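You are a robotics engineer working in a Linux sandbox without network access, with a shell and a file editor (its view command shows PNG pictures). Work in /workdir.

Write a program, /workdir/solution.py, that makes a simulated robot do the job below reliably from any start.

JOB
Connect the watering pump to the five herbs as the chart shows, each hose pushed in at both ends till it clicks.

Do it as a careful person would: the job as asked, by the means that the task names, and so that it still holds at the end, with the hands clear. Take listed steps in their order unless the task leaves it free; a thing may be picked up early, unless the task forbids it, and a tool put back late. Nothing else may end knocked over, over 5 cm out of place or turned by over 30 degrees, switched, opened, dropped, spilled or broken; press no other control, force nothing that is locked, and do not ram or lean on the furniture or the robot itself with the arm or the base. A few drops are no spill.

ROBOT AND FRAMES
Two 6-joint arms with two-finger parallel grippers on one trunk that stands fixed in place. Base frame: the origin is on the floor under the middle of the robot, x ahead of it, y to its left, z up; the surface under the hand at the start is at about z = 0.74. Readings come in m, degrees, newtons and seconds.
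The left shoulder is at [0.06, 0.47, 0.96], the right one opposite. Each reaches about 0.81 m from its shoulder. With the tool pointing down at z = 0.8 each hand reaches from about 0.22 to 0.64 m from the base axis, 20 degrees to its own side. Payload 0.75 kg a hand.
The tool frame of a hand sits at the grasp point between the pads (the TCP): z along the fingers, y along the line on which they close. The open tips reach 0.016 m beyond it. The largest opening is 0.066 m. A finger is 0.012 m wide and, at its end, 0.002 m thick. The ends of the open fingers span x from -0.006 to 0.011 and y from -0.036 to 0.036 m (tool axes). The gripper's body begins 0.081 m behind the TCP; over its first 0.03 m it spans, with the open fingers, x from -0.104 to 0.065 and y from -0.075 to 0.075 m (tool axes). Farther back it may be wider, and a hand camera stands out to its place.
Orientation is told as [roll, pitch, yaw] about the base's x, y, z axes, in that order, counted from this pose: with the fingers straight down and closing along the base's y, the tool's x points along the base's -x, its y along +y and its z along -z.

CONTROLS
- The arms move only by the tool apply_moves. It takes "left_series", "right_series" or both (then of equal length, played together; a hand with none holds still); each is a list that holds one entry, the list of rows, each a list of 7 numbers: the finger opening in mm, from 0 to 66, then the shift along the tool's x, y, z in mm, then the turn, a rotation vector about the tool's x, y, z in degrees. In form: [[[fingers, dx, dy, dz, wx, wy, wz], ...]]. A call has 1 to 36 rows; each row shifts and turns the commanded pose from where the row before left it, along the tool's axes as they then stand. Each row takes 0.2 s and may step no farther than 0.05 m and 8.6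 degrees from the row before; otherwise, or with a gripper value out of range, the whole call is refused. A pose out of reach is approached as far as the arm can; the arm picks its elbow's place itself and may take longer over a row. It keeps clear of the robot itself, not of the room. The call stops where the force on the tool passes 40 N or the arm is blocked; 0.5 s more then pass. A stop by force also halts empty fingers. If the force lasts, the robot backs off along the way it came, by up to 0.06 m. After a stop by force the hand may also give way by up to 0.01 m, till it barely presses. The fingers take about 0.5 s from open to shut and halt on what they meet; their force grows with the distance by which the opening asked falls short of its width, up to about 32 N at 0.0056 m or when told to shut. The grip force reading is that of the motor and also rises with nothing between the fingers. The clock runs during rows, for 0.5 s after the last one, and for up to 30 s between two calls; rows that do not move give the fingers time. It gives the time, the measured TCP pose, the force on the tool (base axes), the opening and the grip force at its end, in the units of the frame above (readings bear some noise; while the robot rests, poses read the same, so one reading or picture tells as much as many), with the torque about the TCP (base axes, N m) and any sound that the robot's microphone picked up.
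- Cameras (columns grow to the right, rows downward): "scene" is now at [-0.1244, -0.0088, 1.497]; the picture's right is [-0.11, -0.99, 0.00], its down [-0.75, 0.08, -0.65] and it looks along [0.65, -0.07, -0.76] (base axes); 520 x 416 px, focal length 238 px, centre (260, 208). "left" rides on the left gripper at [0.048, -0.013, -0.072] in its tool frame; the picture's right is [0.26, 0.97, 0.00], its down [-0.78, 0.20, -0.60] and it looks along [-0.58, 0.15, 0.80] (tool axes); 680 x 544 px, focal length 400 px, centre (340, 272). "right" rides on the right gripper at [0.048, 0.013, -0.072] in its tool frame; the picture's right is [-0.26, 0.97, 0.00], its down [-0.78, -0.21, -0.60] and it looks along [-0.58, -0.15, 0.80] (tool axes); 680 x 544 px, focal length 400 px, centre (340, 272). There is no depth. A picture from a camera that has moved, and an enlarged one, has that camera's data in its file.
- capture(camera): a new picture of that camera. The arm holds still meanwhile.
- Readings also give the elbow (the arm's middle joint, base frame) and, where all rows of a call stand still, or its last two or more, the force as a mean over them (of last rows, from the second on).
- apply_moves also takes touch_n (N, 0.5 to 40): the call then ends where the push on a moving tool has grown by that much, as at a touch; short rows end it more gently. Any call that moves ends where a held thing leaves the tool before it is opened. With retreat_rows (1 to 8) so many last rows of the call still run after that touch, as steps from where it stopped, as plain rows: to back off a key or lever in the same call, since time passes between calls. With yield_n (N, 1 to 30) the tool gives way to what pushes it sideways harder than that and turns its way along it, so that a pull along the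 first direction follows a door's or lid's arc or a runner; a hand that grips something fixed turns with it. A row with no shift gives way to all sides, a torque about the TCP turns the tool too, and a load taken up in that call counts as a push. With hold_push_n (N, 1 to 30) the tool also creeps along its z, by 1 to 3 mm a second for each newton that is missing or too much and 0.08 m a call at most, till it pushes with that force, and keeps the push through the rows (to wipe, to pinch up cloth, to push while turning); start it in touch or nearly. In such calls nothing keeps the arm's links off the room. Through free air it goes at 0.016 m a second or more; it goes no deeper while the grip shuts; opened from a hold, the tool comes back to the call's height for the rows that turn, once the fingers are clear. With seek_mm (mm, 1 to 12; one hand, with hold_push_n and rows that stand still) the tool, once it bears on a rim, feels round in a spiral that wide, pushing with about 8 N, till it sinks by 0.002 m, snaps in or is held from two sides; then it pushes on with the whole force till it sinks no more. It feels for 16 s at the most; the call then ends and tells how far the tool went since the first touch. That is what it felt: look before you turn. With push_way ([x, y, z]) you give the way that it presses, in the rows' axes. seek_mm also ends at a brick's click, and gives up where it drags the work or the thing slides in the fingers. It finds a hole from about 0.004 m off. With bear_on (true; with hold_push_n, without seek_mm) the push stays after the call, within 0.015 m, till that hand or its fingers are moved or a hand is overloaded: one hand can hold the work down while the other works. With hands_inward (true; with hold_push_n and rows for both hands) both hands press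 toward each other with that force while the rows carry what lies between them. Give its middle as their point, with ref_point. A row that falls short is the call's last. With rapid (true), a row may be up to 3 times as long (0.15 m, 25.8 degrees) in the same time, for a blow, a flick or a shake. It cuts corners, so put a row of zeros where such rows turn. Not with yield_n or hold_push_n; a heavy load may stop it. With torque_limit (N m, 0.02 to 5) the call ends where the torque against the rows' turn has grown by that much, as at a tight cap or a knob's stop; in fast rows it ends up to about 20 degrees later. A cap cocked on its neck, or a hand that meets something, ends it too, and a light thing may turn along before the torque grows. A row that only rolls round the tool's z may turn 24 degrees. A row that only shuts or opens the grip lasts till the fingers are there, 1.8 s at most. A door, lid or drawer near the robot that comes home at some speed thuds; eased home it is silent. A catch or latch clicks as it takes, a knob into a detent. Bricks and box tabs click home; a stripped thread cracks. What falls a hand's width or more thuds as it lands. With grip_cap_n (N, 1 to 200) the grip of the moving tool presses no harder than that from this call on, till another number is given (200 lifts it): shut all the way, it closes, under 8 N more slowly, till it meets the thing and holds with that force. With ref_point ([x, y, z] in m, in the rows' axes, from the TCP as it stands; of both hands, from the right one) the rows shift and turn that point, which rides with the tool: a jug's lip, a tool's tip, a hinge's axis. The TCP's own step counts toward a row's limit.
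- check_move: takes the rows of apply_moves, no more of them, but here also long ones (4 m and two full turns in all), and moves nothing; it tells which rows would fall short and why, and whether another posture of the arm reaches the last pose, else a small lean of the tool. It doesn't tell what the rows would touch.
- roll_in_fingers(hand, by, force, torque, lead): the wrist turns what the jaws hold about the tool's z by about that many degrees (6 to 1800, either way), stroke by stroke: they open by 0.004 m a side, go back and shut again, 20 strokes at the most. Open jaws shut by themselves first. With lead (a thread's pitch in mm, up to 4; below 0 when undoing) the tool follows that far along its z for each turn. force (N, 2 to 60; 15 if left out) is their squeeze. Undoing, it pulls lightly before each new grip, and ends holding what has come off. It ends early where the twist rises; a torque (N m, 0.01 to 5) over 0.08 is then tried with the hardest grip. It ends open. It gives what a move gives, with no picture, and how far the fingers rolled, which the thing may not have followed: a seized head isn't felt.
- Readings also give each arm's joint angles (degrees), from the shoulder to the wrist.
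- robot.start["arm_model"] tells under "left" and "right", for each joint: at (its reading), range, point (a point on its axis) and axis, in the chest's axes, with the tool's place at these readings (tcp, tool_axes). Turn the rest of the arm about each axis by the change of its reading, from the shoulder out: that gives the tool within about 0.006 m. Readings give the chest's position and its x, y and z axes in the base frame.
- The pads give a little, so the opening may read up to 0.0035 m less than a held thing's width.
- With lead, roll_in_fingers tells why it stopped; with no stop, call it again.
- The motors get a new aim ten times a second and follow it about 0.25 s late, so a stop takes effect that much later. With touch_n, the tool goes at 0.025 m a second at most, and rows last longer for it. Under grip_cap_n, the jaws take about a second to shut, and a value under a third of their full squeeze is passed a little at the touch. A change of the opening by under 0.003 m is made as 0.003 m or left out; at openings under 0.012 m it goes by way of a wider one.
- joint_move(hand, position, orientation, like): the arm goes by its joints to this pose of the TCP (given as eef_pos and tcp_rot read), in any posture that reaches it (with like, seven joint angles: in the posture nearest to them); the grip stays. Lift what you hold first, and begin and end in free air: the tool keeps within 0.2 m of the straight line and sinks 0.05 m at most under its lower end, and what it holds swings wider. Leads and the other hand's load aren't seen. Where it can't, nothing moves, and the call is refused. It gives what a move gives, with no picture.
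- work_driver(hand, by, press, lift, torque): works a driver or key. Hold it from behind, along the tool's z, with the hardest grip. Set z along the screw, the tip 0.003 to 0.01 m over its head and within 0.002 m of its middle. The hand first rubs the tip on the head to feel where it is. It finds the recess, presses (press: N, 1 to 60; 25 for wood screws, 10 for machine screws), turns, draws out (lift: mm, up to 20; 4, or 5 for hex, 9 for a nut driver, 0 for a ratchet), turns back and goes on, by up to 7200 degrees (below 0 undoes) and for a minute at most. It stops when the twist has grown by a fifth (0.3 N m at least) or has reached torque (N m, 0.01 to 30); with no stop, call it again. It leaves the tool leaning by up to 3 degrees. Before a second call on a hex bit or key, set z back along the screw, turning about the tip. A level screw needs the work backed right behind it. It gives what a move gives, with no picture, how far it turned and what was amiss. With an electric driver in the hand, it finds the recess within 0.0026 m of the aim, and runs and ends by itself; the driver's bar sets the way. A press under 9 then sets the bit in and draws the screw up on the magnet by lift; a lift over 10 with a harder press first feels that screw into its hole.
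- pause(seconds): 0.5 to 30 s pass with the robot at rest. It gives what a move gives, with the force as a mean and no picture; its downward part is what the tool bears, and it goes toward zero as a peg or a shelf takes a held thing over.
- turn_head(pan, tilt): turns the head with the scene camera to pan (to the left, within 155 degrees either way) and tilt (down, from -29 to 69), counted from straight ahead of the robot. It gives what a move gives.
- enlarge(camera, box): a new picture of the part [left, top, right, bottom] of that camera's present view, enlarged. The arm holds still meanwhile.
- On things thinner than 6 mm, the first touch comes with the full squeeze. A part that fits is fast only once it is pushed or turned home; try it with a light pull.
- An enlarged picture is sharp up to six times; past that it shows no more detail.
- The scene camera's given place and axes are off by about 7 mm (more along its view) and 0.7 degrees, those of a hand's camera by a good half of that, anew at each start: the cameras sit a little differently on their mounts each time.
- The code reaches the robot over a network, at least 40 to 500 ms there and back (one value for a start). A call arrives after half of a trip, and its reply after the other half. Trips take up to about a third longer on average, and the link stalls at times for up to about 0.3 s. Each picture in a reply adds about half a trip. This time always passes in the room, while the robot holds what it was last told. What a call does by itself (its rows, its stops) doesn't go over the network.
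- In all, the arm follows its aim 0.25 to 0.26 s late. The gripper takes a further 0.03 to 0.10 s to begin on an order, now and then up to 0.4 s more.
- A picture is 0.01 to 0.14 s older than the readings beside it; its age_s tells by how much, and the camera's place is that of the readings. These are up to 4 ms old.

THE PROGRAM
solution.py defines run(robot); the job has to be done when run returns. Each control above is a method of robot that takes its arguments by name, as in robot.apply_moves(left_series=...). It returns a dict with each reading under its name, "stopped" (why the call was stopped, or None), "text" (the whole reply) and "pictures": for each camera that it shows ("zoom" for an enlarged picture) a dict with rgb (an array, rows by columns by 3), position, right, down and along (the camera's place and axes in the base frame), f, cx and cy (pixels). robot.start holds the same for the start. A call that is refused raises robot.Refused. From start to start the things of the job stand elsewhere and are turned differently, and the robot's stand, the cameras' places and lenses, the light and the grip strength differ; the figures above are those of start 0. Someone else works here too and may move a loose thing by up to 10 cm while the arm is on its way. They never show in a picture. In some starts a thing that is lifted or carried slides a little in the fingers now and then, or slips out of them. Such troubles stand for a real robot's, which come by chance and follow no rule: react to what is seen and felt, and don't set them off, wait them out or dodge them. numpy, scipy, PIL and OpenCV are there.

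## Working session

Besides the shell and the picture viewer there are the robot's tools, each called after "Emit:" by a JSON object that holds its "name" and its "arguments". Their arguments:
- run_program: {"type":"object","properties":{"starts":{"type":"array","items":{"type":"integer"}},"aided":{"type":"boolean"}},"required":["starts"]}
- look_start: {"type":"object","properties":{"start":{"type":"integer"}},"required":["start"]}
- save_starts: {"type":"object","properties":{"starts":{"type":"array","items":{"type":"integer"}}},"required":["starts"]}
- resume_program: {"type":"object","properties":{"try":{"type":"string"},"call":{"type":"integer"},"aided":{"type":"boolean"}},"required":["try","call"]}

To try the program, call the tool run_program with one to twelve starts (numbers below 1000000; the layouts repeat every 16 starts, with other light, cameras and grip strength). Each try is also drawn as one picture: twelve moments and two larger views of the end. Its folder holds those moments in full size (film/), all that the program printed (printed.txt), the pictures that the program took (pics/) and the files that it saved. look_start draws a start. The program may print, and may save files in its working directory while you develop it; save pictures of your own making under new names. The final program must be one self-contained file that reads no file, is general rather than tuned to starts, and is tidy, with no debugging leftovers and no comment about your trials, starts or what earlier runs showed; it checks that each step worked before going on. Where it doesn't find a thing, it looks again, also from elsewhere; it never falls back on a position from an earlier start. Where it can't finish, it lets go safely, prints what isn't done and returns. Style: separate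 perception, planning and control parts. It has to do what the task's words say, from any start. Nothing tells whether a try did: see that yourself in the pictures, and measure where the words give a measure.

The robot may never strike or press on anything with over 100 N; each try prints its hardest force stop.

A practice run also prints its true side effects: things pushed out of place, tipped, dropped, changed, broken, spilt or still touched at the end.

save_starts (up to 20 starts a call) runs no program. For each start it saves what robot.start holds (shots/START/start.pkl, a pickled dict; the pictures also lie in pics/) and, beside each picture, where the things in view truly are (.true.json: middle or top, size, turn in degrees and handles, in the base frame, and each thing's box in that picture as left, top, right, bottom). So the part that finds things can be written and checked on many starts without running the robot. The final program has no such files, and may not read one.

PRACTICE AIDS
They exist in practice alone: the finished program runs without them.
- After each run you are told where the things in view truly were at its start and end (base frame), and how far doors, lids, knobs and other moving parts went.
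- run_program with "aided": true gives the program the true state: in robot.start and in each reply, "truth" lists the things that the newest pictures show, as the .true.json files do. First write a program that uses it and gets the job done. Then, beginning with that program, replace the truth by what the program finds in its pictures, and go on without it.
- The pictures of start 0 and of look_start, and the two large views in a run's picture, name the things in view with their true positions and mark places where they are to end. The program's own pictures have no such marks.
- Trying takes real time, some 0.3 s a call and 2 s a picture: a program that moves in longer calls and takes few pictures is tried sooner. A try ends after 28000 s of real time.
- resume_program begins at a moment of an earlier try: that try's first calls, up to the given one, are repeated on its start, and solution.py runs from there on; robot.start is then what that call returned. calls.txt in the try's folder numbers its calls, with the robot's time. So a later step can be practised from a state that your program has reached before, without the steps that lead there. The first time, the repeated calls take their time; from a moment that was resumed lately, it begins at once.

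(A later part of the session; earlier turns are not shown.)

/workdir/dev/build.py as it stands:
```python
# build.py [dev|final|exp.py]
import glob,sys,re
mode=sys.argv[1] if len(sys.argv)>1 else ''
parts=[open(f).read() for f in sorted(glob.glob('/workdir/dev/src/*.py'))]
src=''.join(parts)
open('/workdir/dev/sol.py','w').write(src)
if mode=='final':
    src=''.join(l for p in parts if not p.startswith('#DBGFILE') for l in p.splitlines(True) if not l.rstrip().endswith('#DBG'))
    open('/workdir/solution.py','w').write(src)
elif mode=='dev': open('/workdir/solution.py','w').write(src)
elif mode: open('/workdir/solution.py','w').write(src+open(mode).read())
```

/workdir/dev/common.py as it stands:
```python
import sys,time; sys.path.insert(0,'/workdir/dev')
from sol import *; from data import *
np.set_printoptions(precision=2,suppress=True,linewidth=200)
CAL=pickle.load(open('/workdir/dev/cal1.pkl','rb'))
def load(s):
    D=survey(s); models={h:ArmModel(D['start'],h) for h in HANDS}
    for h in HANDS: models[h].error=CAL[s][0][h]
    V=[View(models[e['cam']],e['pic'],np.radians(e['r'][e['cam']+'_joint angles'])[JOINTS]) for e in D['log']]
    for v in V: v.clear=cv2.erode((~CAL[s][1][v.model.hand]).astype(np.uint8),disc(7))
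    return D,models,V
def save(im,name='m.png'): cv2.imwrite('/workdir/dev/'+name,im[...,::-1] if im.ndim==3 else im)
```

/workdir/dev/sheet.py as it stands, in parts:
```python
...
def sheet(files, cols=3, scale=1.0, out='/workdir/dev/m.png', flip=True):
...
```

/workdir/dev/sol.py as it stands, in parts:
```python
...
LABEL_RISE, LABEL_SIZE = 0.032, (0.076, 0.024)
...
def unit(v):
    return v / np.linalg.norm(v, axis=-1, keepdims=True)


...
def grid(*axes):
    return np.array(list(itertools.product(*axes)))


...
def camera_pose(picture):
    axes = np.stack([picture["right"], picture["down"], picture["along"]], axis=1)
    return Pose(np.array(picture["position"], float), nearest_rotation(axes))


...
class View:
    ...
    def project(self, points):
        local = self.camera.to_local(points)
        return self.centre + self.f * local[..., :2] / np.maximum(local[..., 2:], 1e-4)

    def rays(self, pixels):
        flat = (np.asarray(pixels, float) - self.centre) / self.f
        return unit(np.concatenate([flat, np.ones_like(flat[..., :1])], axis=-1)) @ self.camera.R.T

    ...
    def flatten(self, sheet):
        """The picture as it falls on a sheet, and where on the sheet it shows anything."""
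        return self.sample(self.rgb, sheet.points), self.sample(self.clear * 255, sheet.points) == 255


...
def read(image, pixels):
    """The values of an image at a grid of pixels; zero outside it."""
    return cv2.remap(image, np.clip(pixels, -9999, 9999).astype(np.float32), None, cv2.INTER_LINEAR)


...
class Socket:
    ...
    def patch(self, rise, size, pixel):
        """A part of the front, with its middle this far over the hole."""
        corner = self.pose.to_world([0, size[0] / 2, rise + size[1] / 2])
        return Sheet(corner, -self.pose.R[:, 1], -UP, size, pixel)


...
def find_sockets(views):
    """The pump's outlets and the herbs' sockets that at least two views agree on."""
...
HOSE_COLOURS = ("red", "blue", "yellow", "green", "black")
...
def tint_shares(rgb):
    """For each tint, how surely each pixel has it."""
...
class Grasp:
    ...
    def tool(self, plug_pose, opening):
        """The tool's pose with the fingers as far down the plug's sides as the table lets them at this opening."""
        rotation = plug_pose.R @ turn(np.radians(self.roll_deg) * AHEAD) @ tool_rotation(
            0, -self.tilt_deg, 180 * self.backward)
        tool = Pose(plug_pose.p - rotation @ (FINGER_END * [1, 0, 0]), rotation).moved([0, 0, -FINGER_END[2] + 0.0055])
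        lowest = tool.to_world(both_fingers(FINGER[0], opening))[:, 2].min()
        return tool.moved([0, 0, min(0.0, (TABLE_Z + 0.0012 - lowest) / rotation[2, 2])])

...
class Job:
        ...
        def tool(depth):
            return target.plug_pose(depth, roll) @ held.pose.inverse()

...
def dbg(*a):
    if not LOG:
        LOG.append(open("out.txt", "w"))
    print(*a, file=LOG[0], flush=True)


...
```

Emit:
{"name": "run_program", "arguments": {"starts": [0,1,2,3,4,5,6,7,8,9,10,11], "aided": true}}

```text
start 0: the program ran to its end; ended at 6 s after 4 calls; force stops 0; side effects: none; picture: runs/021_start0/film.png
truly, at the start (base frame, m): red hose middle [0.392, 0.049, 0.744]; red plug middle [0.351, 0.32, 0.748], turned 5.0 degrees; red plug middle [0.438, -0.221, 0.748], turned 19.0 degrees; blue hose middle [0.219, 0.039, 0.743]; blue plug middle [0.215, 0.318, 0.748], turned 16.0 degrees; blue plug middle [0.224, -0.239, 0.748], turned 34.0 degrees; yellow hose middle [0.319, -0.089, 0.743]; yellow plug middle [0.305, 0.189, 0.748], turned 18.0 degrees; yellow plug middle [0.333, -0.368, 0.748], turned 26.0 degrees; black hose middle [0.38, -0.028, 0.743]; black plug middle [0.392, 0.248, 0.748], turned 27.0 degrees; black plug middle [0.391, -0.304, 0.748], turned 19.0 degrees; green hose middle [0.252, -0.039, 0.743]; green plug middle [0.259, 0.24, 0.748], turned 17.0 degrees; green plug middle [0.245, -0.317, 0.748], turned 15.0 degrees
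truly, at the end (base frame, m): red hose middle [0.392, 0.049, 0.744]; red plug middle [0.351, 0.32, 0.748], turned 5.0 degrees; red plug middle [0.438, -0.221, 0.748], turned 19.0 degrees; blue hose middle [0.219, 0.039, 0.743]; blue plug middle [0.215, 0.318, 0.748], turned 16.0 degrees; blue plug middle [0.224, -0.239, 0.748], turned 34.0 degrees; yellow hose middle [0.319, -0.089, 0.743]; yellow plug middle [0.305, 0.189, 0.748], turned 18.0 degrees; yellow plug middle [0.333, -0.368, 0.748], turned 26.0 degrees; black hose middle [0.38, -0.028, 0.743]; black plug middle [0.392, 0.248, 0.748], turned 27.0 degrees; black plug middle [0.391, -0.304, 0.748], turned 19.0 degrees; green hose middle [0.252, -0.039, 0.743]; green plug middle [0.259, 0.24, 0.748], turned 17.0 degrees; green plug middle [0.245, -0.317, 0.748], turned 15.0 degrees
3.25 times; it has an f, cx and cy of its own (416, 520, 3) 772.1 338.0 357.5

start 1: the program ran to its end; ended at 5 s after 4 calls; force stops 0; side effects: none; picture: runs/021_start1/film.png
truly, at the start (base frame, m): red hose middle [0.396, -0.034, 0.744]; red plug middle [0.394, 0.244, 0.748], turned -88.0 degrees; red plug middle [0.398, -0.313, 0.748], turned 37.0 degrees; blue hose middle [0.281, -0.124, 0.745]; blue plug middle [0.395, 0.116, 0.753], turned 72.0 degrees; blue plug middle [0.251, -0.396, 0.748], turned 38.0 degrees; yellow hose middle [0.385, 0.077, 0.743]; yellow plug middle [0.418, 0.353, 0.748], turned 18.0 degrees; yellow plug middle [0.352, -0.2, 0.748], turned 15.0 degrees; black hose middle [0.458, -0.017, 0.743]; black plug middle [0.455, 0.262, 0.748], turned 19.0 degrees; black plug middle [0.462, -0.295, 0.748], turned 17.0 degrees; green hose middle [0.285, 0.072, 0.743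]; green plug middle [0.262, 0.349, 0.748], turned 47.0 degrees; green plug middle [0.307, -0.206, 0.748], turned 38.0 degrees
truly, at the end (base frame, m): red hose middle [0.396, -0.034, 0.744]; red plug middle [0.394, 0.244, 0.748], turned -88.0 degrees; red plug middle [0.398, -0.313, 0.748], turned 37.0 degrees; blue hose middle [0.281, -0.124, 0.745]; blue plug middle [0.395, 0.116, 0.753], turned 72.0 degrees; blue plug middle [0.251, -0.396, 0.748], turned 38.0 degrees; yellow hose middle [0.385, 0.077, 0.743]; yellow plug middle [0.418, 0.353, 0.748], turned 18.0 degrees; yellow plug middle [0.352, -0.2, 0.748], turned 15.0 degrees; black hose middle [0.458, -0.017, 0.743]; black plug middle [0.455, 0.262, 0.748], turned 19.0 degrees; black plug middle [0.462, -0.295, 0.748], turned 17.0 degrees; green hose middle [0.285, 0.072, 0.743]; green plug middle [0.262, 0.349, 0.748], turned 47.0 degrees; green plug middle [0.307, -0.206, 0.748], turned 38.0 degrees
3.25 times; it has an f, cx and cy of its own (416, 520, 3) 1857.3 97.5 204.8

start 2: the program ran to its end; ended at 6 s after 4 calls; force stops 0; side effects: none; picture: runs/021_start2/film.png
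truly, at the start (base frame, m): red hose middle [0.382, 0.092, 0.744]; red plug middle [0.337, 0.359, 0.748], turned 6.0 degrees; red plug middle [0.427, -0.17, 0.748], turned -3.0 degrees; yellow hose middle [0.307, -0.085, 0.743]; yellow plug middle [0.318, 0.193, 0.748], turned 7.0 degrees; yellow plug middle [0.296, -0.364, 0.748], turned 17.0 degrees; black hose middle [0.363, 0.015, 0.743]; black plug middle [0.393, 0.291, 0.748], turned 4.0 degrees; black plug middle [0.333, -0.262, 0.748], turned 7.0 degrees; green hose middle [0.238, -0.042, 0.743]; green plug middle [0.247, 0.236, 0.748], turned 22.0 degrees; green plug middle [0.23, -0.321, 0.748], turned 22.0 degrees
truly, at the end (base frame, m): red hose middle [0.382, 0.092, 0.744]; red plug middle [0.337, 0.359, 0.748], turned 6.0 degrees; red plug middle [0.427, -0.17, 0.748], turned -3.0 degrees; yellow hose middle [0.307, -0.085, 0.743]; yellow plug middle [0.318, 0.193, 0.748], turned 7.0 degrees; yellow plug middle [0.296, -0.364, 0.748], turned 17.0 degrees; black hose middle [0.363, 0.015, 0.743]; black plug middle [0.393, 0.291, 0.748], turned 4.0 degrees; black plug middle [0.333, -0.262, 0.748], turned 7.0 degrees; green hose middle [0.238, -0.042, 0.743]; green plug middle [0.247, 0.236, 0.748], turned 22.0 degrees; green plug middle [0.23, -0.321, 0.748], turned 22.0 degrees
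3.25 times; it has an f, cx and cy of its own (416, 520, 3) 1857.3 451.8 403.0

start 3: the program ran to its end; ended at 5 s after 4 calls; force stops 0; side effects: none; picture: runs/021_start3/film.png
truly, at the start (base frame, m): red hose middle [0.345, -0.092, 0.743]; red plug middle [0.342, 0.187, 0.748], turned 29.0 degrees; red plug middle [0.347, -0.37, 0.748], turned 32.0 degrees; yellow hose middle [0.273, 0.039, 0.743]; yellow plug middle [0.231, 0.314, 0.748], turned 23.0 degrees; yellow plug middle [0.308, -0.237, 0.748], turned 18.0 degrees; black hose middle [0.44, -0.02, 0.743]; black plug middle [0.451, 0.258, 0.748], turned 16.0 degrees; black plug middle [0.428, -0.299, 0.748], turned 14.0 degrees; green hose middle [0.314, 0.046, 0.746]; green plug middle [0.288, 0.317, 0.748], turned 16.0 degrees; green plug middle [0.25, -0.219, 0.748], turned 158.0 degrees
truly, at the end (base frame, m): red hose middle [0.345, -0.092, 0.743]; red plug middle [0.342, 0.187, 0.748], turned 29.0 degrees; red plug middle [0.347, -0.37, 0.748], turned 32.0 degrees; yellow hose middle [0.273, 0.039, 0.743]; yellow plug middle [0.231, 0.314, 0.748], turned 23.0 degrees; yellow plug middle [0.308, -0.237, 0.748], turned 18.0 degrees; black hose middle [0.44, -0.02, 0.743]; black plug middle [0.451, 0.258, 0.748], turned 16.0 degrees; black plug middle [0.428, -0.299, 0.748], turned 14.0 degrees; green hose middle [0.314, 0.046, 0.746]; green plug middle [0.288, 0.317, 0.748], turned 16.0 degrees; green plug middle [0.25, -0.219, 0.748], turned 158.0 degrees
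3.25 times; it has an f, cx and cy of its own (416, 520, 3) 721.2 422.5 487.5

start 4: the program ran to its end; ended at 6 s after 4 calls; force stops 0; side effects: none; picture: runs/021_start4/film.png
truly, at the start (base frame, m): red hose middle [0.446, -0.052, 0.743]; red plug middle [0.438, 0.227, 0.748], turned 22.0 degrees; red plug middle [0.453, -0.33, 0.748], turned 31.0 degrees; blue hose middle [0.231, -0.071, 0.743]; blue plug middle [0.224, 0.208, 0.748], turned 22.0 degrees; blue plug middle [0.239, -0.349, 0.748], turned 42.0 degrees; yellow hose middle [0.373, 0.178, 0.745]; yellow plug middle [0.437, 0.449, 0.748], turned -22.0 degrees; yellow plug middle [0.316, -0.094, 0.748], turned 166.0 degrees; black hose middle [0.387, 0.131, 0.746]; black plug middle [0.36, 0.407, 0.748], turned -2.0 degrees; black plug middle [0.422, -0.145, 0.748], turned -175.0 degrees; green hose middle [0.238, 0.097, 0.743]; green plug middle [0.221, 0.375, 0.748], turned 21.0 degrees; green plug middle [0.253, -0.181, 0.748], turned 21.0 degrees
truly, at the end (base frame, m): red hose middle [0.446, -0.052, 0.743]; red plug middle [0.438, 0.227, 0.748], turned 22.0 degrees; red plug middle [0.453, -0.33, 0.748], turned 31.0 degrees; blue hose middle [0.231, -0.071, 0.743]; blue plug middle [0.224, 0.208, 0.748], turned 22.0 degrees; blue plug middle [0.239, -0.349, 0.748], turned 42.0 degrees; yellow hose middle [0.373, 0.178, 0.745]; yellow plug middle [0.437, 0.449, 0.748], turned -22.0 degrees; yellow plug middle [0.316, -0.094, 0.748], turned 166.0 degrees; black hose middle [0.387, 0.131, 0.746]; black plug middle [0.36, 0.407, 0.748], turned -2.0 degrees; black plug middle [0.422, -0.145, 0.748], turned -175.0 degrees; green hose middle [0.238, 0.097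, 0.743]; green plug middle [0.221, 0.375, 0.748], turned 21.0 degrees; green plug middle [0.253, -0.181, 0.748], turned 21.0 degrees
3.25 times; it has an f, cx and cy of its own (416, 520, 3) 795.2 295.8 338.0

start 5: the program ran to its end; ended at 5 s after 4 calls; force stops 0; side effects: none; picture: runs/021_start5/film.png
truly, at the start (base frame, m): red hose middle [0.388, -0.085, 0.743]; red plug middle [0.413, 0.192, 0.748], turned 15.0 degrees; red plug middle [0.362, -0.363, 0.748], turned 24.0 degrees; blue hose middle [0.276, -0.038, 0.743]; blue plug middle [0.266, 0.24, 0.748], turned 11.0 degrees; blue plug middle [0.285, -0.317, 0.748], turned 37.0 degrees; yellow hose middle [0.319, 0.075, 0.744]; yellow plug middle [0.284, 0.344, 0.748], turned -1.0 degrees; yellow plug middle [0.368, -0.19, 0.748], turned -10.0 degrees; black hose middle [0.44, -0.003, 0.743]; black plug middle [0.495, 0.27, 0.748], turned 7.0 degrees; black plug middle [0.385, -0.276, 0.748], turned 5.0 degrees; green hose middle [0.326, 0.079, 0.743]; green plug middle [0.332, 0.357, 0.748], turned 15.0 degrees; green plug middle [0.32, -0.199, 0.748], turned 19.0 degrees
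truly, at the end (base frame, m): red hose middle [0.388, -0.085, 0.743]; red plug middle [0.413, 0.192, 0.748], turned 15.0 degrees; red plug middle [0.362, -0.363, 0.748], turned 24.0 degrees; blue hose middle [0.276, -0.038, 0.743]; blue plug middle [0.266, 0.24, 0.748], turned 11.0 degrees; blue plug middle [0.285, -0.317, 0.748], turned 37.0 degrees; yellow hose middle [0.319, 0.075, 0.744]; yellow plug middle [0.284, 0.344, 0.748], turned -1.0 degrees; yellow plug middle [0.368, -0.19, 0.748], turned -10.0 degrees; black hose middle [0.44, -0.003, 0.743]; black plug middle [0.495, 0.27, 0.748], turned 7.0 degrees; black plug middle [0.385, -0.276, 0.748], turned 5.0 degrees; green hose middle [0.326, 0.079, 0.743]; green plug middle [0.332, 0.357, 0.748], turned 15.0 degrees; green plug middle [0.32, -0.199, 0.748], turned 19.0 degrees
3.25 times; it has an f, cx and cy of its own (416, 520, 3) 769.3 208.0 474.5

start 6: the program ran to its end; ended at 5 s after 4 calls; force stops 0; side effects: none; picture: runs/021_start6/film.png
truly, at the start (base frame, m): red hose middle [0.411, 0.095, 0.744]; red plug middle [0.436, 0.371, 0.748], turned 11.0 degrees; red plug middle [0.344, -0.173, 0.748], turned 180.0 degrees; blue hose middle [0.288, -0.042, 0.743]; blue plug middle [0.267, 0.235, 0.748], turned 40.0 degrees; blue plug middle [0.291, -0.32, 0.748], turned 35.0 degrees; yellow hose middle [0.316, 0.187, 0.744]; yellow plug middle [0.273, 0.462, 0.748], turned 16.0 degrees; yellow plug middle [0.352, -0.088, 0.748], turned 16.0 degrees; black hose middle [0.393, 0.025, 0.743]; black plug middle [0.4, 0.301, 0.748], turned 11.0 degrees; black plug middle [0.402, -0.25, 0.748], turned 10.0 degrees; green hose middle [0.326, 0.148, 0.744];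 green plug middle [0.379, 0.421, 0.748], turned 4.0 degrees; green plug middle [0.265, -0.123, 0.748], turned -60.0 degrees
truly, at the end (base frame, m): red hose middle [0.411, 0.095, 0.744]; red plug middle [0.436, 0.371, 0.748], turned 11.0 degrees; red plug middle [0.344, -0.173, 0.748], turned 180.0 degrees; blue hose middle [0.288, -0.042, 0.743]; blue plug middle [0.267, 0.235, 0.748], turned 40.0 degrees; blue plug middle [0.291, -0.32, 0.748], turned 35.0 degrees; yellow hose middle [0.316, 0.187, 0.744]; yellow plug middle [0.273, 0.462, 0.748], turned 16.0 degrees; yellow plug middle [0.352, -0.088, 0.748], turned 16.0 degrees; black hose middle [0.393, 0.025, 0.743]; black plug middle [0.4, 0.301, 0.748], turned 11.0 degrees; black plug middle [0.402, -0.25, 0.748], turned 10.0 degrees; green hose middle [0.326, 0.148, 0.744]; green plug middle [0.379, 0.421, 0.748], turned 4.0 degrees; green plug middle [0.265, -0.123, 0.748], turned -60.0 degrees
3.25 times; it has an f, cx and cy of its own (416, 520, 3) 863.9 224.2 409.5

start 7: the program ran to its end; ended at 6 s after 4 calls; force stops 0; side effects: none; picture: runs/021_start7/film.png
truly, at the start (base frame, m): red hose middle [0.34, -0.061, 0.743]; red plug middle [0.289, 0.213, 0.748], turned 31.0 degrees; red plug middle [0.385, -0.336, 0.748], turned -80.0 degrees; yellow hose middle [0.27, -0.121, 0.743]; yellow plug middle [0.234, 0.154, 0.748], turned 29.0 degrees; yellow plug middle [0.336, -0.39, 0.748], turned 44.0 degrees; black hose middle [0.39, -0.148, 0.743]; black plug middle [0.428, 0.128, 0.748], turned 17.0 degrees; black plug middle [0.352, -0.424, 0.748], turned 9.0 degrees; green hose middle [0.295, -0.1, 0.746]; green plug middle [0.353, 0.172, 0.748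], turned -6.0 degrees; green plug middle [0.237, -0.372, 0.748], turned 176.0 degrees
truly, at the end (base frame, m): red hose middle [0.34, -0.061, 0.743]; red plug middle [0.289, 0.213, 0.748], turned 31.0 degrees; red plug middle [0.385, -0.336, 0.748], turned -80.0 degrees; yellow hose middle [0.27, -0.121, 0.743]; yellow plug middle [0.234, 0.154, 0.748], turned 29.0 degrees; yellow plug middle [0.336, -0.39, 0.748], turned 44.0 degrees; black hose middle [0.39, -0.148, 0.743]; black plug middle [0.428, 0.128, 0.748], turned 17.0 degrees; black plug middle [0.352, -0.424, 0.748], turned 9.0 degrees; green hose middle [0.295, -0.1, 0.746]; green plug middle [0.353, 0.172, 0.748], turned -6.0 degrees; green plug middle [0.237, -0.372, 0.748], turned 176.0 degrees
3.25 times; it has an f, cx and cy of its own (416, 520, 3) 1857.3 614.2 377.0

start 8: the program ran to its end; ended at 6 s after 4 calls; force stops 0; side effects: none; picture: runs/021_start8/film.png
truly, at the start (base frame, m): red hose middle [0.397, -0.017, 0.743]; red plug middle [0.435, 0.259, 0.748], turned 13.0 degrees; red plug middle [0.358, -0.292, 0.748], turned 19.0 degrees; blue hose middle [0.276, -0.127, 0.743]; blue plug middle [0.222, 0.146, 0.748], turned 31.0 degrees; blue plug middle [0.33, -0.4, 0.748], turned 49.0 degrees; yellow hose middle [0.378, 0.074, 0.743]; yellow plug middle [0.435, 0.346, 0.748], turned 4.0 degrees; yellow plug middle [0.32, -0.199, 0.748], turned 10.0 degrees; black hose middle [0.432, -0.123, 0.743]; black plug middle [0.465, 0.154, 0.748], turned 12.0 degrees; black plug middle [0.4, -0.4, 0.748], turned 10.0 degrees; green hose middle [0.323, 0.022, 0.744]; green plug middle [0.384, 0.294, 0.748], turned 5.0 degrees; green plug middle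 [0.262, -0.249, 0.748], turned -102.0 degrees
truly, at the end (base frame, m): red hose middle [0.397, -0.017, 0.743]; red plug middle [0.435, 0.259, 0.748], turned 13.0 degrees; red plug middle [0.358, -0.292, 0.748], turned 19.0 degrees; blue hose middle [0.276, -0.127, 0.743]; blue plug middle [0.222, 0.146, 0.748], turned 31.0 degrees; blue plug middle [0.33, -0.4, 0.748], turned 49.0 degrees; yellow hose middle [0.378, 0.074, 0.743]; yellow plug middle [0.435, 0.346, 0.748], turned 4.0 degrees; yellow plug middle [0.32, -0.199, 0.748], turned 10.0 degrees; black hose middle [0.432, -0.123, 0.743]; black plug middle [0.465, 0.154, 0.748], turned 12.0 degrees; black plug middle [0.4, -0.4, 0.748], turned 10.0 degrees; green hose middle [0.323, 0.022, 0.744]; green plug middle [0.384, 0.294, 0.748], turned 5.0 degrees; green plug middle [0.262, -0.249, 0.748], turned -102.0 degrees
3.25 times; it has an f, cx and cy of its own (416, 520, 3) 828.4 269.8 334.8

start 9: the program ran to its end; ended at 6 s after 4 calls; force stops 0; side effects: none; picture: runs/021_start9/film.png
truly, at the start (base frame, m): red hose middle [0.363, 0.055, 0.743]; red plug middle [0.383, 0.327, 0.748], turned 56.0 degrees; red plug middle [0.341, -0.22, 0.748], turned 28.0 degrees; blue hose middle [0.246, -0.125, 0.743]; blue plug middle [0.269, -0.402, 0.748], turned 38.0 degrees; yellow hose middle [0.401, -0.154, 0.743]; yellow plug middle [0.446, 0.116, 0.748], turned 42.0 degrees; yellow plug middle [0.363, -0.426, 0.748], turned 0.0 degrees; black hose middle [0.388, 0.054, 0.745]; black plug middle [0.323, 0.324, 0.748], turned 150.0 degrees; black plug middle [0.445, -0.218, 0.748], turned -8.0 degrees; green hose middle [0.319, -0.016, 0.743]; green plug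 middle [0.364, 0.259, 0.748], turned -100.0 degrees; green plug middle [0.274, -0.291, 0.748], turned 12.0 degrees
truly, at the end (base frame, m): red hose middle [0.363, 0.055, 0.743]; red plug middle [0.383, 0.327, 0.748], turned 56.0 degrees; red plug middle [0.341, -0.22, 0.748], turned 28.0 degrees; blue hose middle [0.246, -0.125, 0.743]; blue plug middle [0.269, -0.402, 0.748], turned 38.0 degrees; yellow hose middle [0.401, -0.154, 0.743]; yellow plug middle [0.446, 0.116, 0.748], turned 42.0 degrees; yellow plug middle [0.363, -0.426, 0.748], turned 0.0 degrees; black hose middle [0.388, 0.054, 0.745]; black plug middle [0.323, 0.324, 0.748], turned 150.0 degrees; black plug middle [0.445, -0.218, 0.748], turned -8.0 degrees; green hose middle [0.319, -0.016, 0.743]; green plug middle [0.364, 0.259, 0.748], turned -100.0 degrees; green plug middle [0.274, -0.291, 0.748], turned 12.0 degrees
3.25 times; it has an f, cx and cy of its own (416, 520, 3) 1857.3 529.8 357.5

start 10: the program ran to its end; ended at 5 s after 4 calls; force stops 0; side effects: none; picture: runs/021_start10/film.png
truly, at the start (base frame, m): red hose middle [0.396, 0.093, 0.743]; red plug middle [0.342, 0.363, 0.748], turned 28.0 degrees; red plug middle [0.455, -0.175, 0.748], turned 14.0 degrees; blue hose middle [0.313, -0.111, 0.743]; blue plug middle [0.277, 0.162, 0.748], turned 48.0 degrees; blue plug middle [0.311, -0.389, 0.748], turned 39.0 degrees; yellow hose middle [0.406, -0.154, 0.744]; yellow plug middle [0.461, 0.117, 0.748], turned -11.0 degrees; yellow plug middle [0.36, -0.427, 0.748], turned 52.0 degrees; black hose middle [0.35, 0.017, 0.743]; black plug middle [0.31, 0.293, 0.748], turned 43.0 degrees; black plug middle [0.397, -0.257, 0.748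], turned -74.0 degrees; green hose middle [0.256, -0.047, 0.743]; green plug middle [0.253, 0.231, 0.748], turned 19.0 degrees; green plug middle [0.259, -0.326, 0.748], turned 17.0 degrees
truly, at the end (base frame, m): red hose middle [0.396, 0.093, 0.743]; red plug middle [0.342, 0.363, 0.748], turned 28.0 degrees; red plug middle [0.455, -0.175, 0.748], turned 14.0 degrees; blue hose middle [0.313, -0.111, 0.743]; blue plug middle [0.277, 0.162, 0.748], turned 48.0 degrees; blue plug middle [0.311, -0.389, 0.748], turned 39.0 degrees; yellow hose middle [0.406, -0.154, 0.744]; yellow plug middle [0.461, 0.117, 0.748], turned -11.0 degrees; yellow plug middle [0.36, -0.427, 0.748], turned 52.0 degrees; black hose middle [0.35, 0.017, 0.743]; black plug middle [0.31, 0.293, 0.748], turned 43.0 degrees; black plug middle [0.397, -0.257, 0.748], turned -74.0 degrees; green hose middle [0.256, -0.047, 0.743]; green plug middle [0.253, 0.231, 0.748], turned 19.0 degrees; green plug middle [0.259, -0.326, 0.748], turned 17.0 degrees
3.25 times; it has an f, cx and cy of its own (416, 520, 3) 657.8 390.0 256.8

start 11: the program ran to its end; ended at 6 s after 4 calls; force stops 0; side effects: none; picture: runs/021_start11/film.png
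truly, at the start (base frame, m): red hose middle [0.384, -0.062, 0.743]; red plug middle [0.432, 0.212, 0.748], turned 13.0 degrees; red plug middle [0.345, -0.337, 0.748], turned 26.0 degrees; blue hose middle [0.33, 0.1, 0.743]; blue plug middle [0.322, 0.379, 0.748], turned 15.0 degrees; blue plug middle [0.332, -0.178, 0.748], turned 43.0 degrees; yellow hose middle [0.312, -0.071, 0.744]; yellow plug middle [0.358, 0.202, 0.748], turned -109.0 degrees; yellow plug middle [0.291, -0.349, 0.748], turned 32.0 degrees; black hose middle [0.37, 0.098, 0.744]; black plug middle [0.369, 0.376, 0.748], turned 33.0 degrees; black plug middle [0.386, -0.179, 0.748], turned -79.0 degrees; green hose middle [0.269, 0.037, 0.743]; green plug middle [0.282, -0.241, 0.748], turned 19.0 degrees
truly, at the end (base frame, m): red hose middle [0.384, -0.062, 0.743]; red plug middle [0.432, 0.212, 0.748], turned 13.0 degrees; red plug middle [0.345, -0.337, 0.748], turned 26.0 degrees; blue hose middle [0.33, 0.1, 0.743]; blue plug middle [0.322, 0.379, 0.748], turned 15.0 degrees; blue plug middle [0.332, -0.178, 0.748], turned 43.0 degrees; yellow hose middle [0.312, -0.071, 0.744]; yellow plug middle [0.358, 0.202, 0.748], turned -109.0 degrees; yellow plug middle [0.291, -0.349, 0.748], turned 32.0 degrees; black hose middle [0.37, 0.098, 0.744]; black plug middle [0.369, 0.376, 0.748], turned 33.0 degrees; black plug middle [0.386, -0.179, 0.748], turned -79.0 degrees; green hose middle [0.269, 0.037, 0.743]; green plug middle [0.282, -0.241, 0.748], turned 19.0 degrees
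3.25 times; it has an f, cx and cy of its own (416, 520, 3) 1857.3 48.8 182.0
```

```bash
ls -la --time-style=full-iso /workdir/runs/021_start*/chart.pkl
```

```text
-rw-r--r-- 1 agent agent 1298838 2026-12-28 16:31:36.786200623 +0000 /workdir/runs/021_start0/chart.pkl
-rw-r--r-- 1 agent agent 1298839 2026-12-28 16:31:48.838629803 +0000 /workdir/runs/021_start1/chart.pkl
-rw-r--r-- 1 agent agent 1298839 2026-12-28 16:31:22.725817446 +0000 /workdir/runs/021_start10/chart.pkl
-rw-r--r-- 1 agent agent 1298839 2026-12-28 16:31:51.497329381 +0000 /workdir/runs/021_start11/chart.pkl
-rw-r--r-- 1 agent agent 1298838 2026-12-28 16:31:50.283151916 +0000 /workdir/runs/021_start2/chart.pkl
-rw-r--r-- 1 agent agent 1298838 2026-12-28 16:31:49.981477481 +0000 /workdir/runs/021_start3/chart.pkl
-rw-r--r-- 1 agent agent 1298838 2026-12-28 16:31:22.359344144 +0000 /workdir/runs/021_start4/chart.pkl
-rw-r--r-- 1 agent agent 1298838 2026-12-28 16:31:36.203887686 +0000 /workdir/runs/021_start5/chart.pkl
-rw-r--r-- 1 agent agent 1298838 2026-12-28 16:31:35.197328693 +0000 /workdir/runs/021_start6/chart.pkl
-rw-r--r-- 1 agent agent 1298837 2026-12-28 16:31:22.565855861 +0000 /workdir/runs/021_start7/chart.pkl
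-rw-r--r-- 1 agent agent 1298838 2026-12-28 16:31:22.800649269 +0000 /workdir/runs/021_start8/chart.pkl
-rw-r--r-- 1 agent agent 1298838 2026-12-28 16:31:37.117835570 +0000 /workdir/runs/021_start9/chart.pkl
```

```bash
cd /workdir/dev; cat > t20.py <<'EOF'
from common import *
ims=[]
for s in range(12):
    d=pickle.load(open(f'/workdir/runs/021_start{s}/chart.pkl','rb'))
    print(s,d['scene']['f'],np.round(d['scene']['position'],2),d['box'])
    ims.append(d['zoom']['rgb'])
save(cv2.resize(np.vstack([np.hstack(ims[i:i+4]) for i in (0,4,8)]),None,fx=0.8,fy=0.8,interpolation=cv2.INTER_AREA))
EOF
python t20.py
```

```text
0 237.6 [-0.12 -0.01  1.5 ] [156, 98, 316, 226]
1 571.5 [-0.75 -2.72  2.12] [230, 145, 390, 273]
2 571.5 [-0.58  0.5   2.11] [121, 84, 281, 212]
3 221.9 [-0.14 -0.02  1.48] [130, 58, 290, 186]
4 244.7 [-0.12 -0.    1.5 ] [169, 104, 329, 232]
5 236.7 [-0.13  0.01  1.49] [196, 62, 356, 190]
6 265.8 [-0.13  0.    1.49] [191, 82, 351, 210]
7 571.5 [-0.48  0.46  2.02] [71, 92, 231, 220]
8 254.9 [-0.12 -0.    1.5 ] [177, 105, 337, 233]
9 571.5 [-0.45  0.65  1.85] [97, 98, 257, 226]
10 202.4 [-0.12 -0.02  1.5 ] [140, 129, 300, 257]
11 571.5 [-0.59 -2.95  2.01] [245, 152, 405, 280]
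```

View /workdir/dev/m.png

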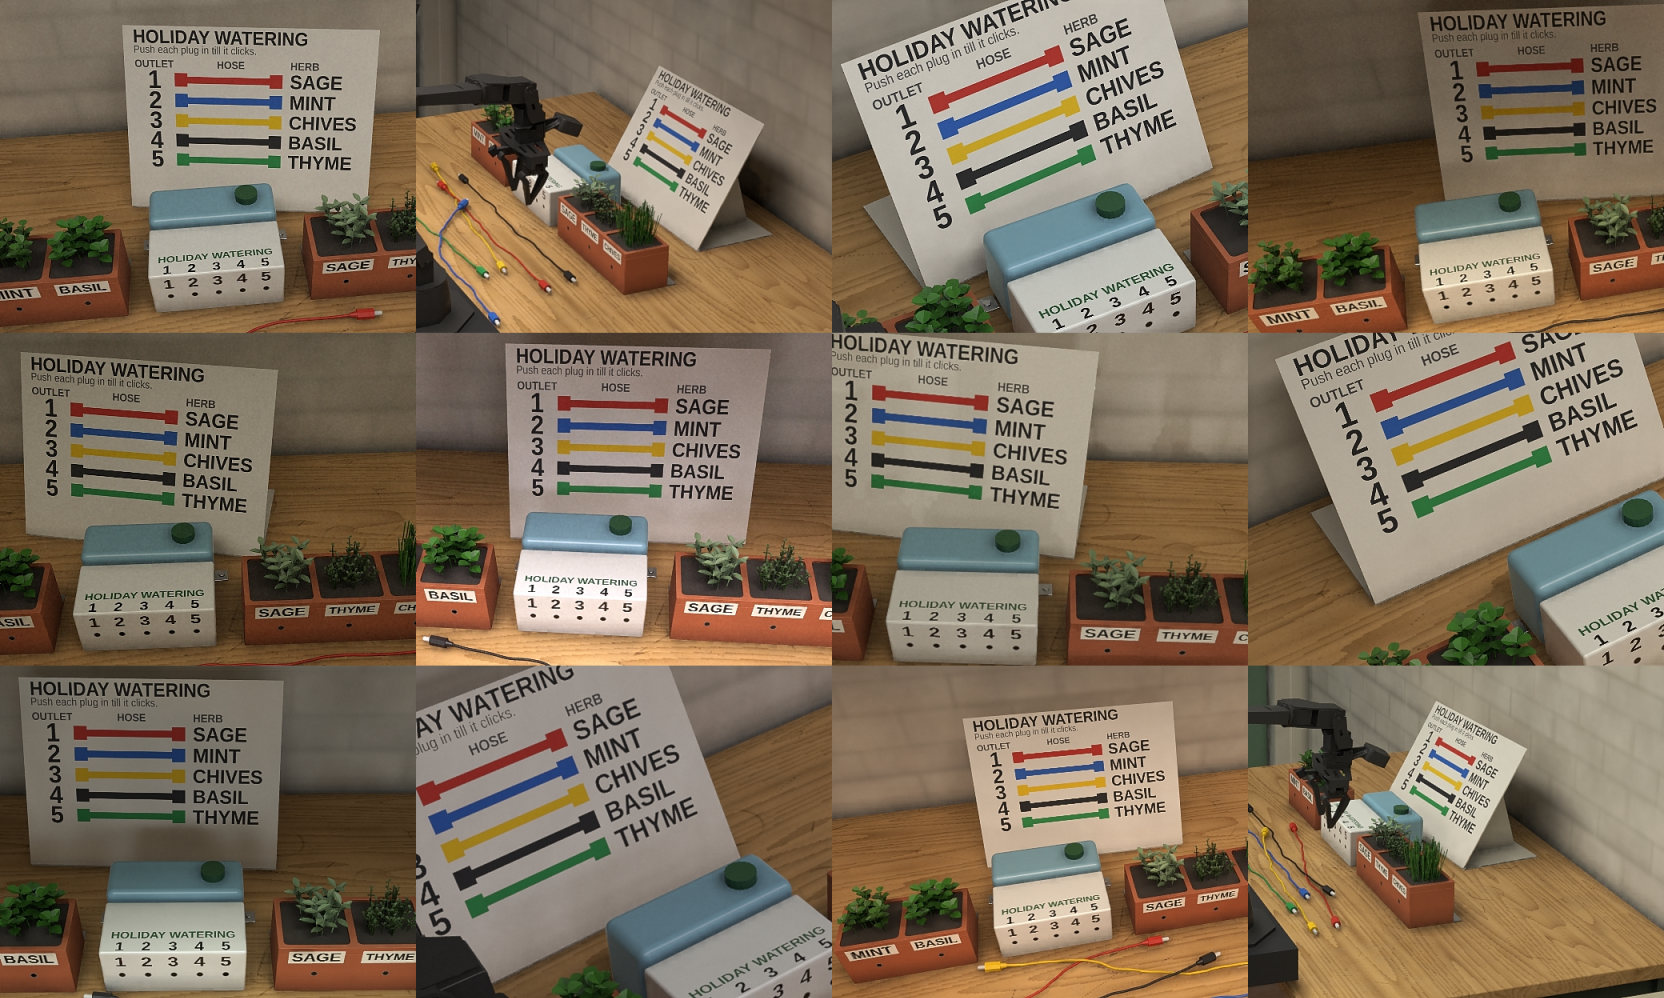

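```bash
cd /workdir/dev; cat > t21.py <<'EOF'
from common import *
ims=[]
for s in (0,7,4):
    D,models,V=load(s)
    for i in (0,1,2,8,9,10):
        ims.append(V[i].rgb[::-1,::-1])
    print([ (np.round(v.tool.p,2).tolist()) for v in V[:8]])
save(cv2.resize(np.vstack([np.hstack(ims[i:i+6]) for i in (0,6,12)]),None,fx=0.45,fy=0.45,interpolation=cv2.INTER_AREA))
EOF
python t21.py
```

```text
[[0.3, 0.1, 0.98], [0.29, 0.05, 0.91], [0.28, 0.22, 0.9], [0.3, 0.26, 0.9], [0.3, 0.16, 0.95], [0.36, 0.12, 0.98], [0.36, 0.38, 0.98], [0.3, 0.36, 0.98]]
[[0.31, 0.1, 0.98], [0.29, 0.05, 0.91], [0.28, 0.22, 0.9], [0.3, 0.25, 0.9], [0.3, 0.16, 0.95], [0.36, 0.12, 0.98], [0.36, 0.38, 0.98], [0.3, 0.36, 0.98]]
[[0.3, 0.1, 0.98], [0.28, 0.04, 0.91], [0.28, 0.21, 0.9], [0.3, 0.25, 0.9], [0.3, 0.15, 0.95], [0.36, 0.11, 0.97], [0.36, 0.38, 0.98], [0.31, 0.36, 0.98]]
```

View /workdir/dev/m.png

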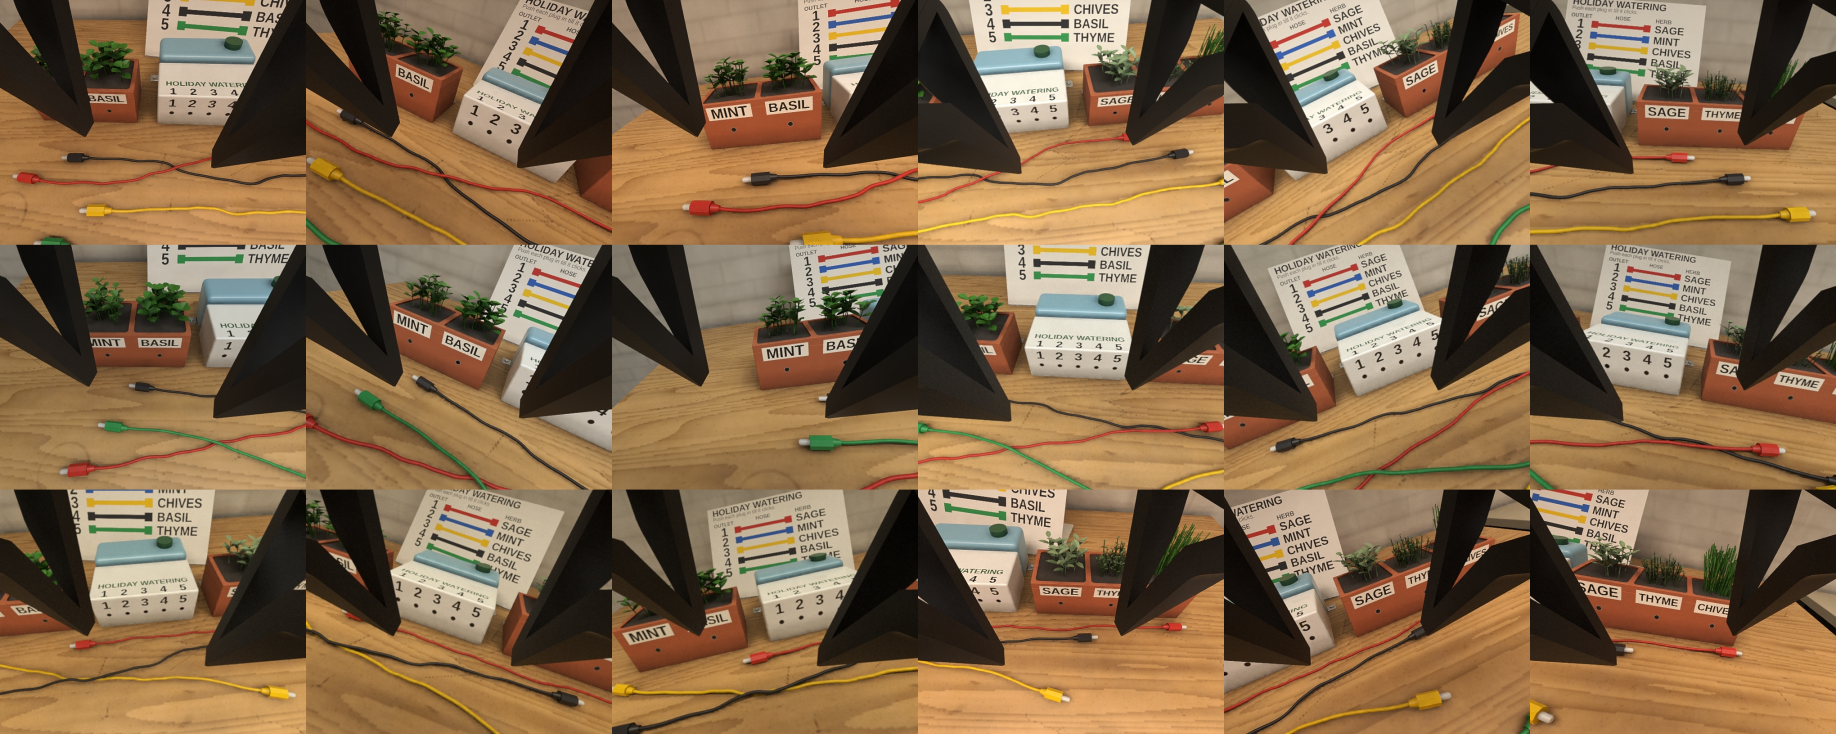

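```bash
cd /workdir/dev; cat > t22.py <<'EOF'
from common import *
rows=[]
for s in range(16):
    D,models,V=load(s)
    o,h=find_sockets(V)
    row=[];cnt=[]
    for sk,(rise,size) in [(k,(0.024,(0.034,0.036))) for k in o]+[(k,(0.032,(0.09,0.036))) for k in h]:
        sh=sk.patch(rise,size,0.0007)
        best=[]
        for v in V:
            rgb,seen=v.flatten(sh)
            px=v.project(sh.points[[0,0,-1],[0,-1,0]])
            area=abs(np.cross(px[1]-px[0],px[2]-px[0]))
            if seen.all(): best.append((area,rgb))
        cnt.append(len(best))
        row.append(max(best,key=lambda b:b[0])[1] if best else np.zeros(sh.shape+(3,),np.uint8))
    print(s,cnt)
    rows.append(np.hstack(row))
save(np.vstack(rows))
EOF
python t22.py 2>/dev/null
```

```text
0 [3, 2, 3, 2, 3, 1, 2, 2, 1, 3]
1 [4, 4, 4, 4, 3, 2, 2, 4, 2, 2]
2 [4, 3, 3, 3, 3, 3, 1, 3, 1, 3]
3 [3, 3, 3, 3, 4, 0, 3, 2, 1, 2]
4 [3, 4, 4, 3, 3, 3, 1, 3, 2, 1]
5 [4, 4, 4, 4, 4, 3, 2, 4, 3, 3]
6 [3, 4, 4, 3, 4, 2, 2, 3, 2, 1]
7 [3, 3, 4, 4, 2, 2, 3, 1, 3, 0]
8 [3, 2, 2, 3, 4, 1, 1, 2, 1, 1]
9 [3, 3, 3, 2, 3, 2, 3, 2, 1, 2]
10 [3, 3, 3, 2, 3, 1, 2, 2, 1, 2]
11 [4, 3, 3, 3, 3, 3, 1, 3, 2, 3]
12 [3, 3, 3, 3, 3, 2, 3, 2, 1, 2]
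13 [3, 3, 3, 4, 4, 2, 3, 1, 2, 1]
14 [4, 5, 4, 5, 5, 2, 1, 4, 2, 2]
15 [3, 4, 3, 3, 3, 1, 2, 2, 1, 3]
```

View /workdir/dev/m.png

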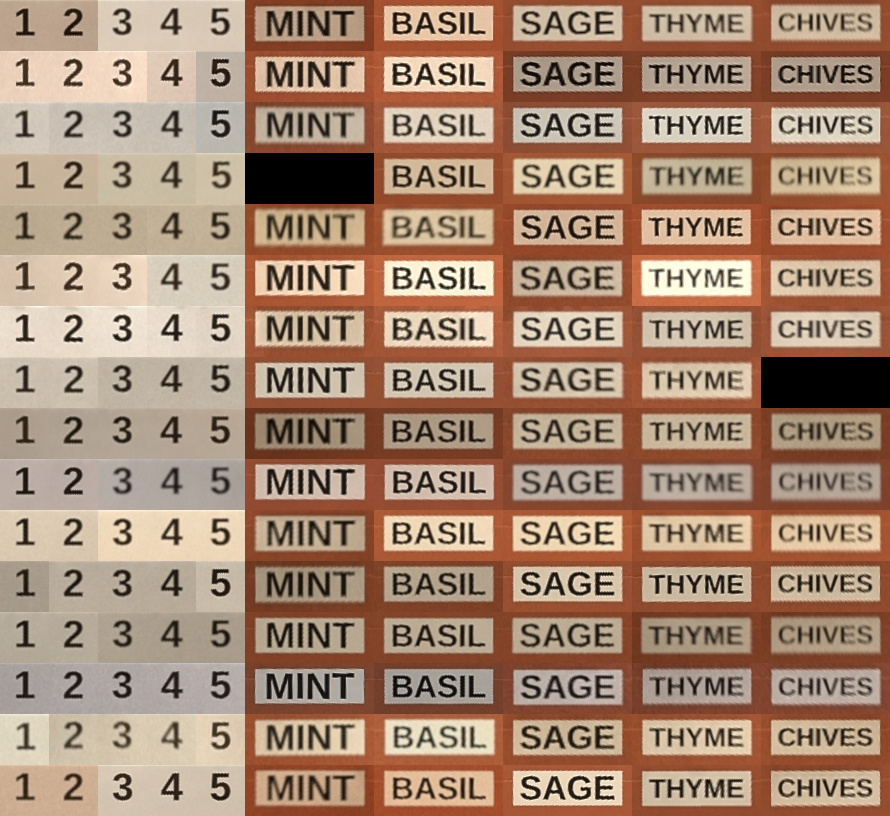

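```bash
cd /workdir/dev; cat > src/55_chart.py <<'EOF'


# ==================================================== perception: the chart

def ink_of(rgb, stroke):
    """The share of the light that is left where marks no thicker than this darken their ground, in each colour."""
    light = cv2.GaussianBlur(rgb, (0, 0), 0.7).astype(np.float32) + 3.0
    return light / cv2.morphologyEx(light, cv2.MORPH_CLOSE, np.ones((stroke, stroke), np.uint8))


def lettering(rgb):
    """The writing on a patch, cut to its extent and brought to one size and strength; None if there is none."""
    ink = 1 - ink_of(rgb, len(rgb) // 3 | 1)[..., 0]
    parts, _ = ndimage.label(ink > max(0.15, 0.5 * np.percentile(ink, 99)))
    for index in np.unique(np.r_[parts[0], parts[-1]]):
        parts[parts == index] = 0
    letters = [box for box in ndimage.find_objects(parts) if box and box[0].stop - box[0].start > len(rgb) / 4]
    if not letters:
        return None
    rows, columns = (slice(min(span.start for span in spans), max(span.stop for span in spans)) for spans in zip(*letters))
    image = cv2.GaussianBlur(cv2.resize(ink[rows, columns], (64, 20), interpolation=cv2.INTER_AREA), (0, 0), 1.0)
    return unit(image.ravel() - image.mean())


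def read_sign(sheet, views):
    """The writing on a part of a front, from the view that shows all of it largest; None if none does."""
    def area(view):
        return cv2.contourArea(view.project(sheet.points[[0, 0, -1, -1], [0, -1, -1, 0]]).astype(np.float32))

    for view in sorted(views, key=area, reverse=True):
        rgb, seen = view.flatten(sheet)
        if seen.all():
            return lettering(rgb)
    return None


def coloured_bars(view):
    """The straight bars in a view, each with its colour and the pixels of its left and right end."""
    left = ink_of(view.rgb, 31)
    parts, _ = ndimage.label((left.min(axis=-1) < 0.6) & (view.clear > 0))
    bars = []
    for index, box in enumerate(ndimage.find_objects(parts), 1):
        part = parts[box] == index
        pixels = np.argwhere(part)[:, ::-1] + [box[1].start, box[0].start]
        if len(pixels) < 100:
            continue
        middle = pixels.mean(axis=0)
        spread, axes = np.linalg.eigh(np.cov(pixels.T))
        thickness, length = np.sqrt(12 * spread)
        if 5 < length / max(thickness, 1) < 16 and len(pixels) > 0.75 * thickness * length:
            ends = middle + np.outer(np.percentile((pixels - middle) @ axes[:, 1], [0.5, 99.5]), axes[:, 1])
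            shares = tint_shares(255 * np.median(left[box][part], axis=0))
            tint = max(set(shares) - {"wood"}, key=shares.get)
            leftward = np.cross(*view.rays(ends))[2] > 0
            bars.append(("black" if tint == "grey" else tint, ends[::-1] if leftward else ends))
    return bars


def chart_bars(view):
    """The colours of the chart's bars from the top down, and the mapping from the chart to the picture; or None.

    On the chart each bar runs from 0 to 1, and the rows are 1 apart.
    """
    bars = sorted(coloured_bars(view), key=lambda bar: -view.rays(bar[1].mean(axis=0))[2])
    corners = grid(range(len(HOSE_COLOURS)), (0, 1))[:, ::-1].astype(np.float32)
    for stack in itertools.product(*([i for i, bar in enumerate(bars) if bar[0] == c] for c in HOSE_COLOURS)):
        ends = np.vstack([bars[i][1] for i in sorted(stack)])
        mapping = cv2.findHomography(corners, ends)[0]
        if mapping is not None and np.abs(on_chart(mapping, corners) - ends).max() < 0.04 * np.linalg.norm(ends[1] - ends[0]):
            return [bars[i][0] for i in sorted(stack)], mapping
    return None


def on_chart(mapping, points):
    return cv2.perspectiveTransform(points.reshape(-1, 1, 2).astype(np.float32), mapping).reshape(points.shape)


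def chart_column(view, mapping, first, last):
    """The writing in each row of the chart between two places along it; None for what is not in sight."""
    column = []
    for row in range(len(HOSE_COLOURS)):
        points = np.stack(np.meshgrid(np.arange(first, last, 0.004), row + np.linspace(-0.6, 0.6, 54)), axis=-1)
        pixels = on_chart(mapping, points)
        column.append(lettering(read(view.rgb, pixels)) if read(view.clear, pixels).all() else None)
    return column


def match_signs(column, signs):
    """For each row of a column, the socket whose sign says the same; None unless that is plain for all."""
    if any(writing is None for writing in column):
        return None
    likeness = np.array(column) @ np.array(list(signs.values())).T
    dbg("likeness", np.round(100 * likeness).astype(int).tolist())  #DBG
    rows, best = linear_sum_assignment(-likeness)
    plain = len(rows) == len(column) and (likeness.argmax(axis=1) == best).all() and likeness[rows, best].min() > 0.5
    return [list(signs)[index] for index in best] if plain else None


def read_chart(view, numbers, labels):
    """For each hose colour its outlet and its herb's socket, given their signs; None if the view does not tell."""
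    found = chart_bars(view)
    if found is None:
        return None
    colours, mapping = found
    outlets = match_signs(chart_column(view, mapping, -0.36, -0.06), numbers)
    herbs = match_signs(chart_column(view, mapping, 1.03, 1.8), labels)
    return dict(zip(colours, zip(outlets, herbs))) if outlets and herbs else None
EOF
python build.py
cat > t23.py <<'EOF'
from common import *
import sol
sol.dbg=lambda *a: print('   ',*a)
class FV(View):
    def __init__(self,pic):
        self.rgb=np.ascontiguousarray(pic['rgb']); self.f=pic['f']; self.centre=np.array([pic['cx'],pic['cy']])-0.5; self.camera=camera_pose(pic); self.clear=np.ones(self.rgb.shape[:2],np.uint8)
for s in range(12):
    D,models,V=load(s)
    o,h=find_sockets(V)
    nums={k:read_sign(k.patch(0.026,(0.026,0.028),0.0005),V) for k in o}
    labs={k:read_sign(k.patch(LABEL_RISE,(0.078,0.026),0.0005),V) for k in h}
    print(s,[v is not None for v in list(nums.values())+list(labs.values())].count(False))
    if any(v is None for v in list(nums.values())+list(labs.values())): continue
    d=pickle.load(open(f'/workdir/runs/021_start{s}/chart.pkl','rb'))
    for i,v in enumerate([FV(d['zoom'])]+V):
        f=chart_bars(v)
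        if f or i==0:
            r=read_chart(v,nums,labs)
            print('  view',i,f and f[0], r and {c:(o.index(a),h.index(b)) for c,(a,b) in r.items()})
EOF
python t23.py 2>&1 | cut -c1-170
```

```text
0 0
  view 0 None None
    likeness [[40, 17, -17, -28, 11], [9, 50, 23, 11, -25], [27, 16, 52, 20, 14], [67, 10, 13, 22, -5], [12, -1, 41, 26, 26]]
  view 2 ['red', 'blue', 'yellow', 'black', 'green'] None
  view 3 ['red', 'blue', 'yellow', 'black', 'green'] None
1 0
  view 0 None None
2 0
  view 0 None None
3 1
4 0
  view 0 None None
5 0
  view 0 None None
6 0
  view 0 None None
7 1
8 0
  view 0 None None
9 0
  view 0 None None
    likeness [[25, 7, 13, 16, -3], [6, 25, 23, -16, -1], [-18, -8, -12, -3, 38], [14, 4, 8, 7, 24], [2, -16, -6, -6, -8]]
  view 10 ['red', 'blue', 'yellow', 'black', 'green'] None
10 0
  view 0 None None
    likeness [[-7, 4, -15, -40, 26], [24, 25, 3, 13, -33], [51, -9, -7, 17, -10], [24, -9, -24, -14, 4], [39, -12, 20, 17, 18]]
  view 2 ['red', 'blue', 'yellow', 'black', 'green'] None
11 0
  view 0 None None
```

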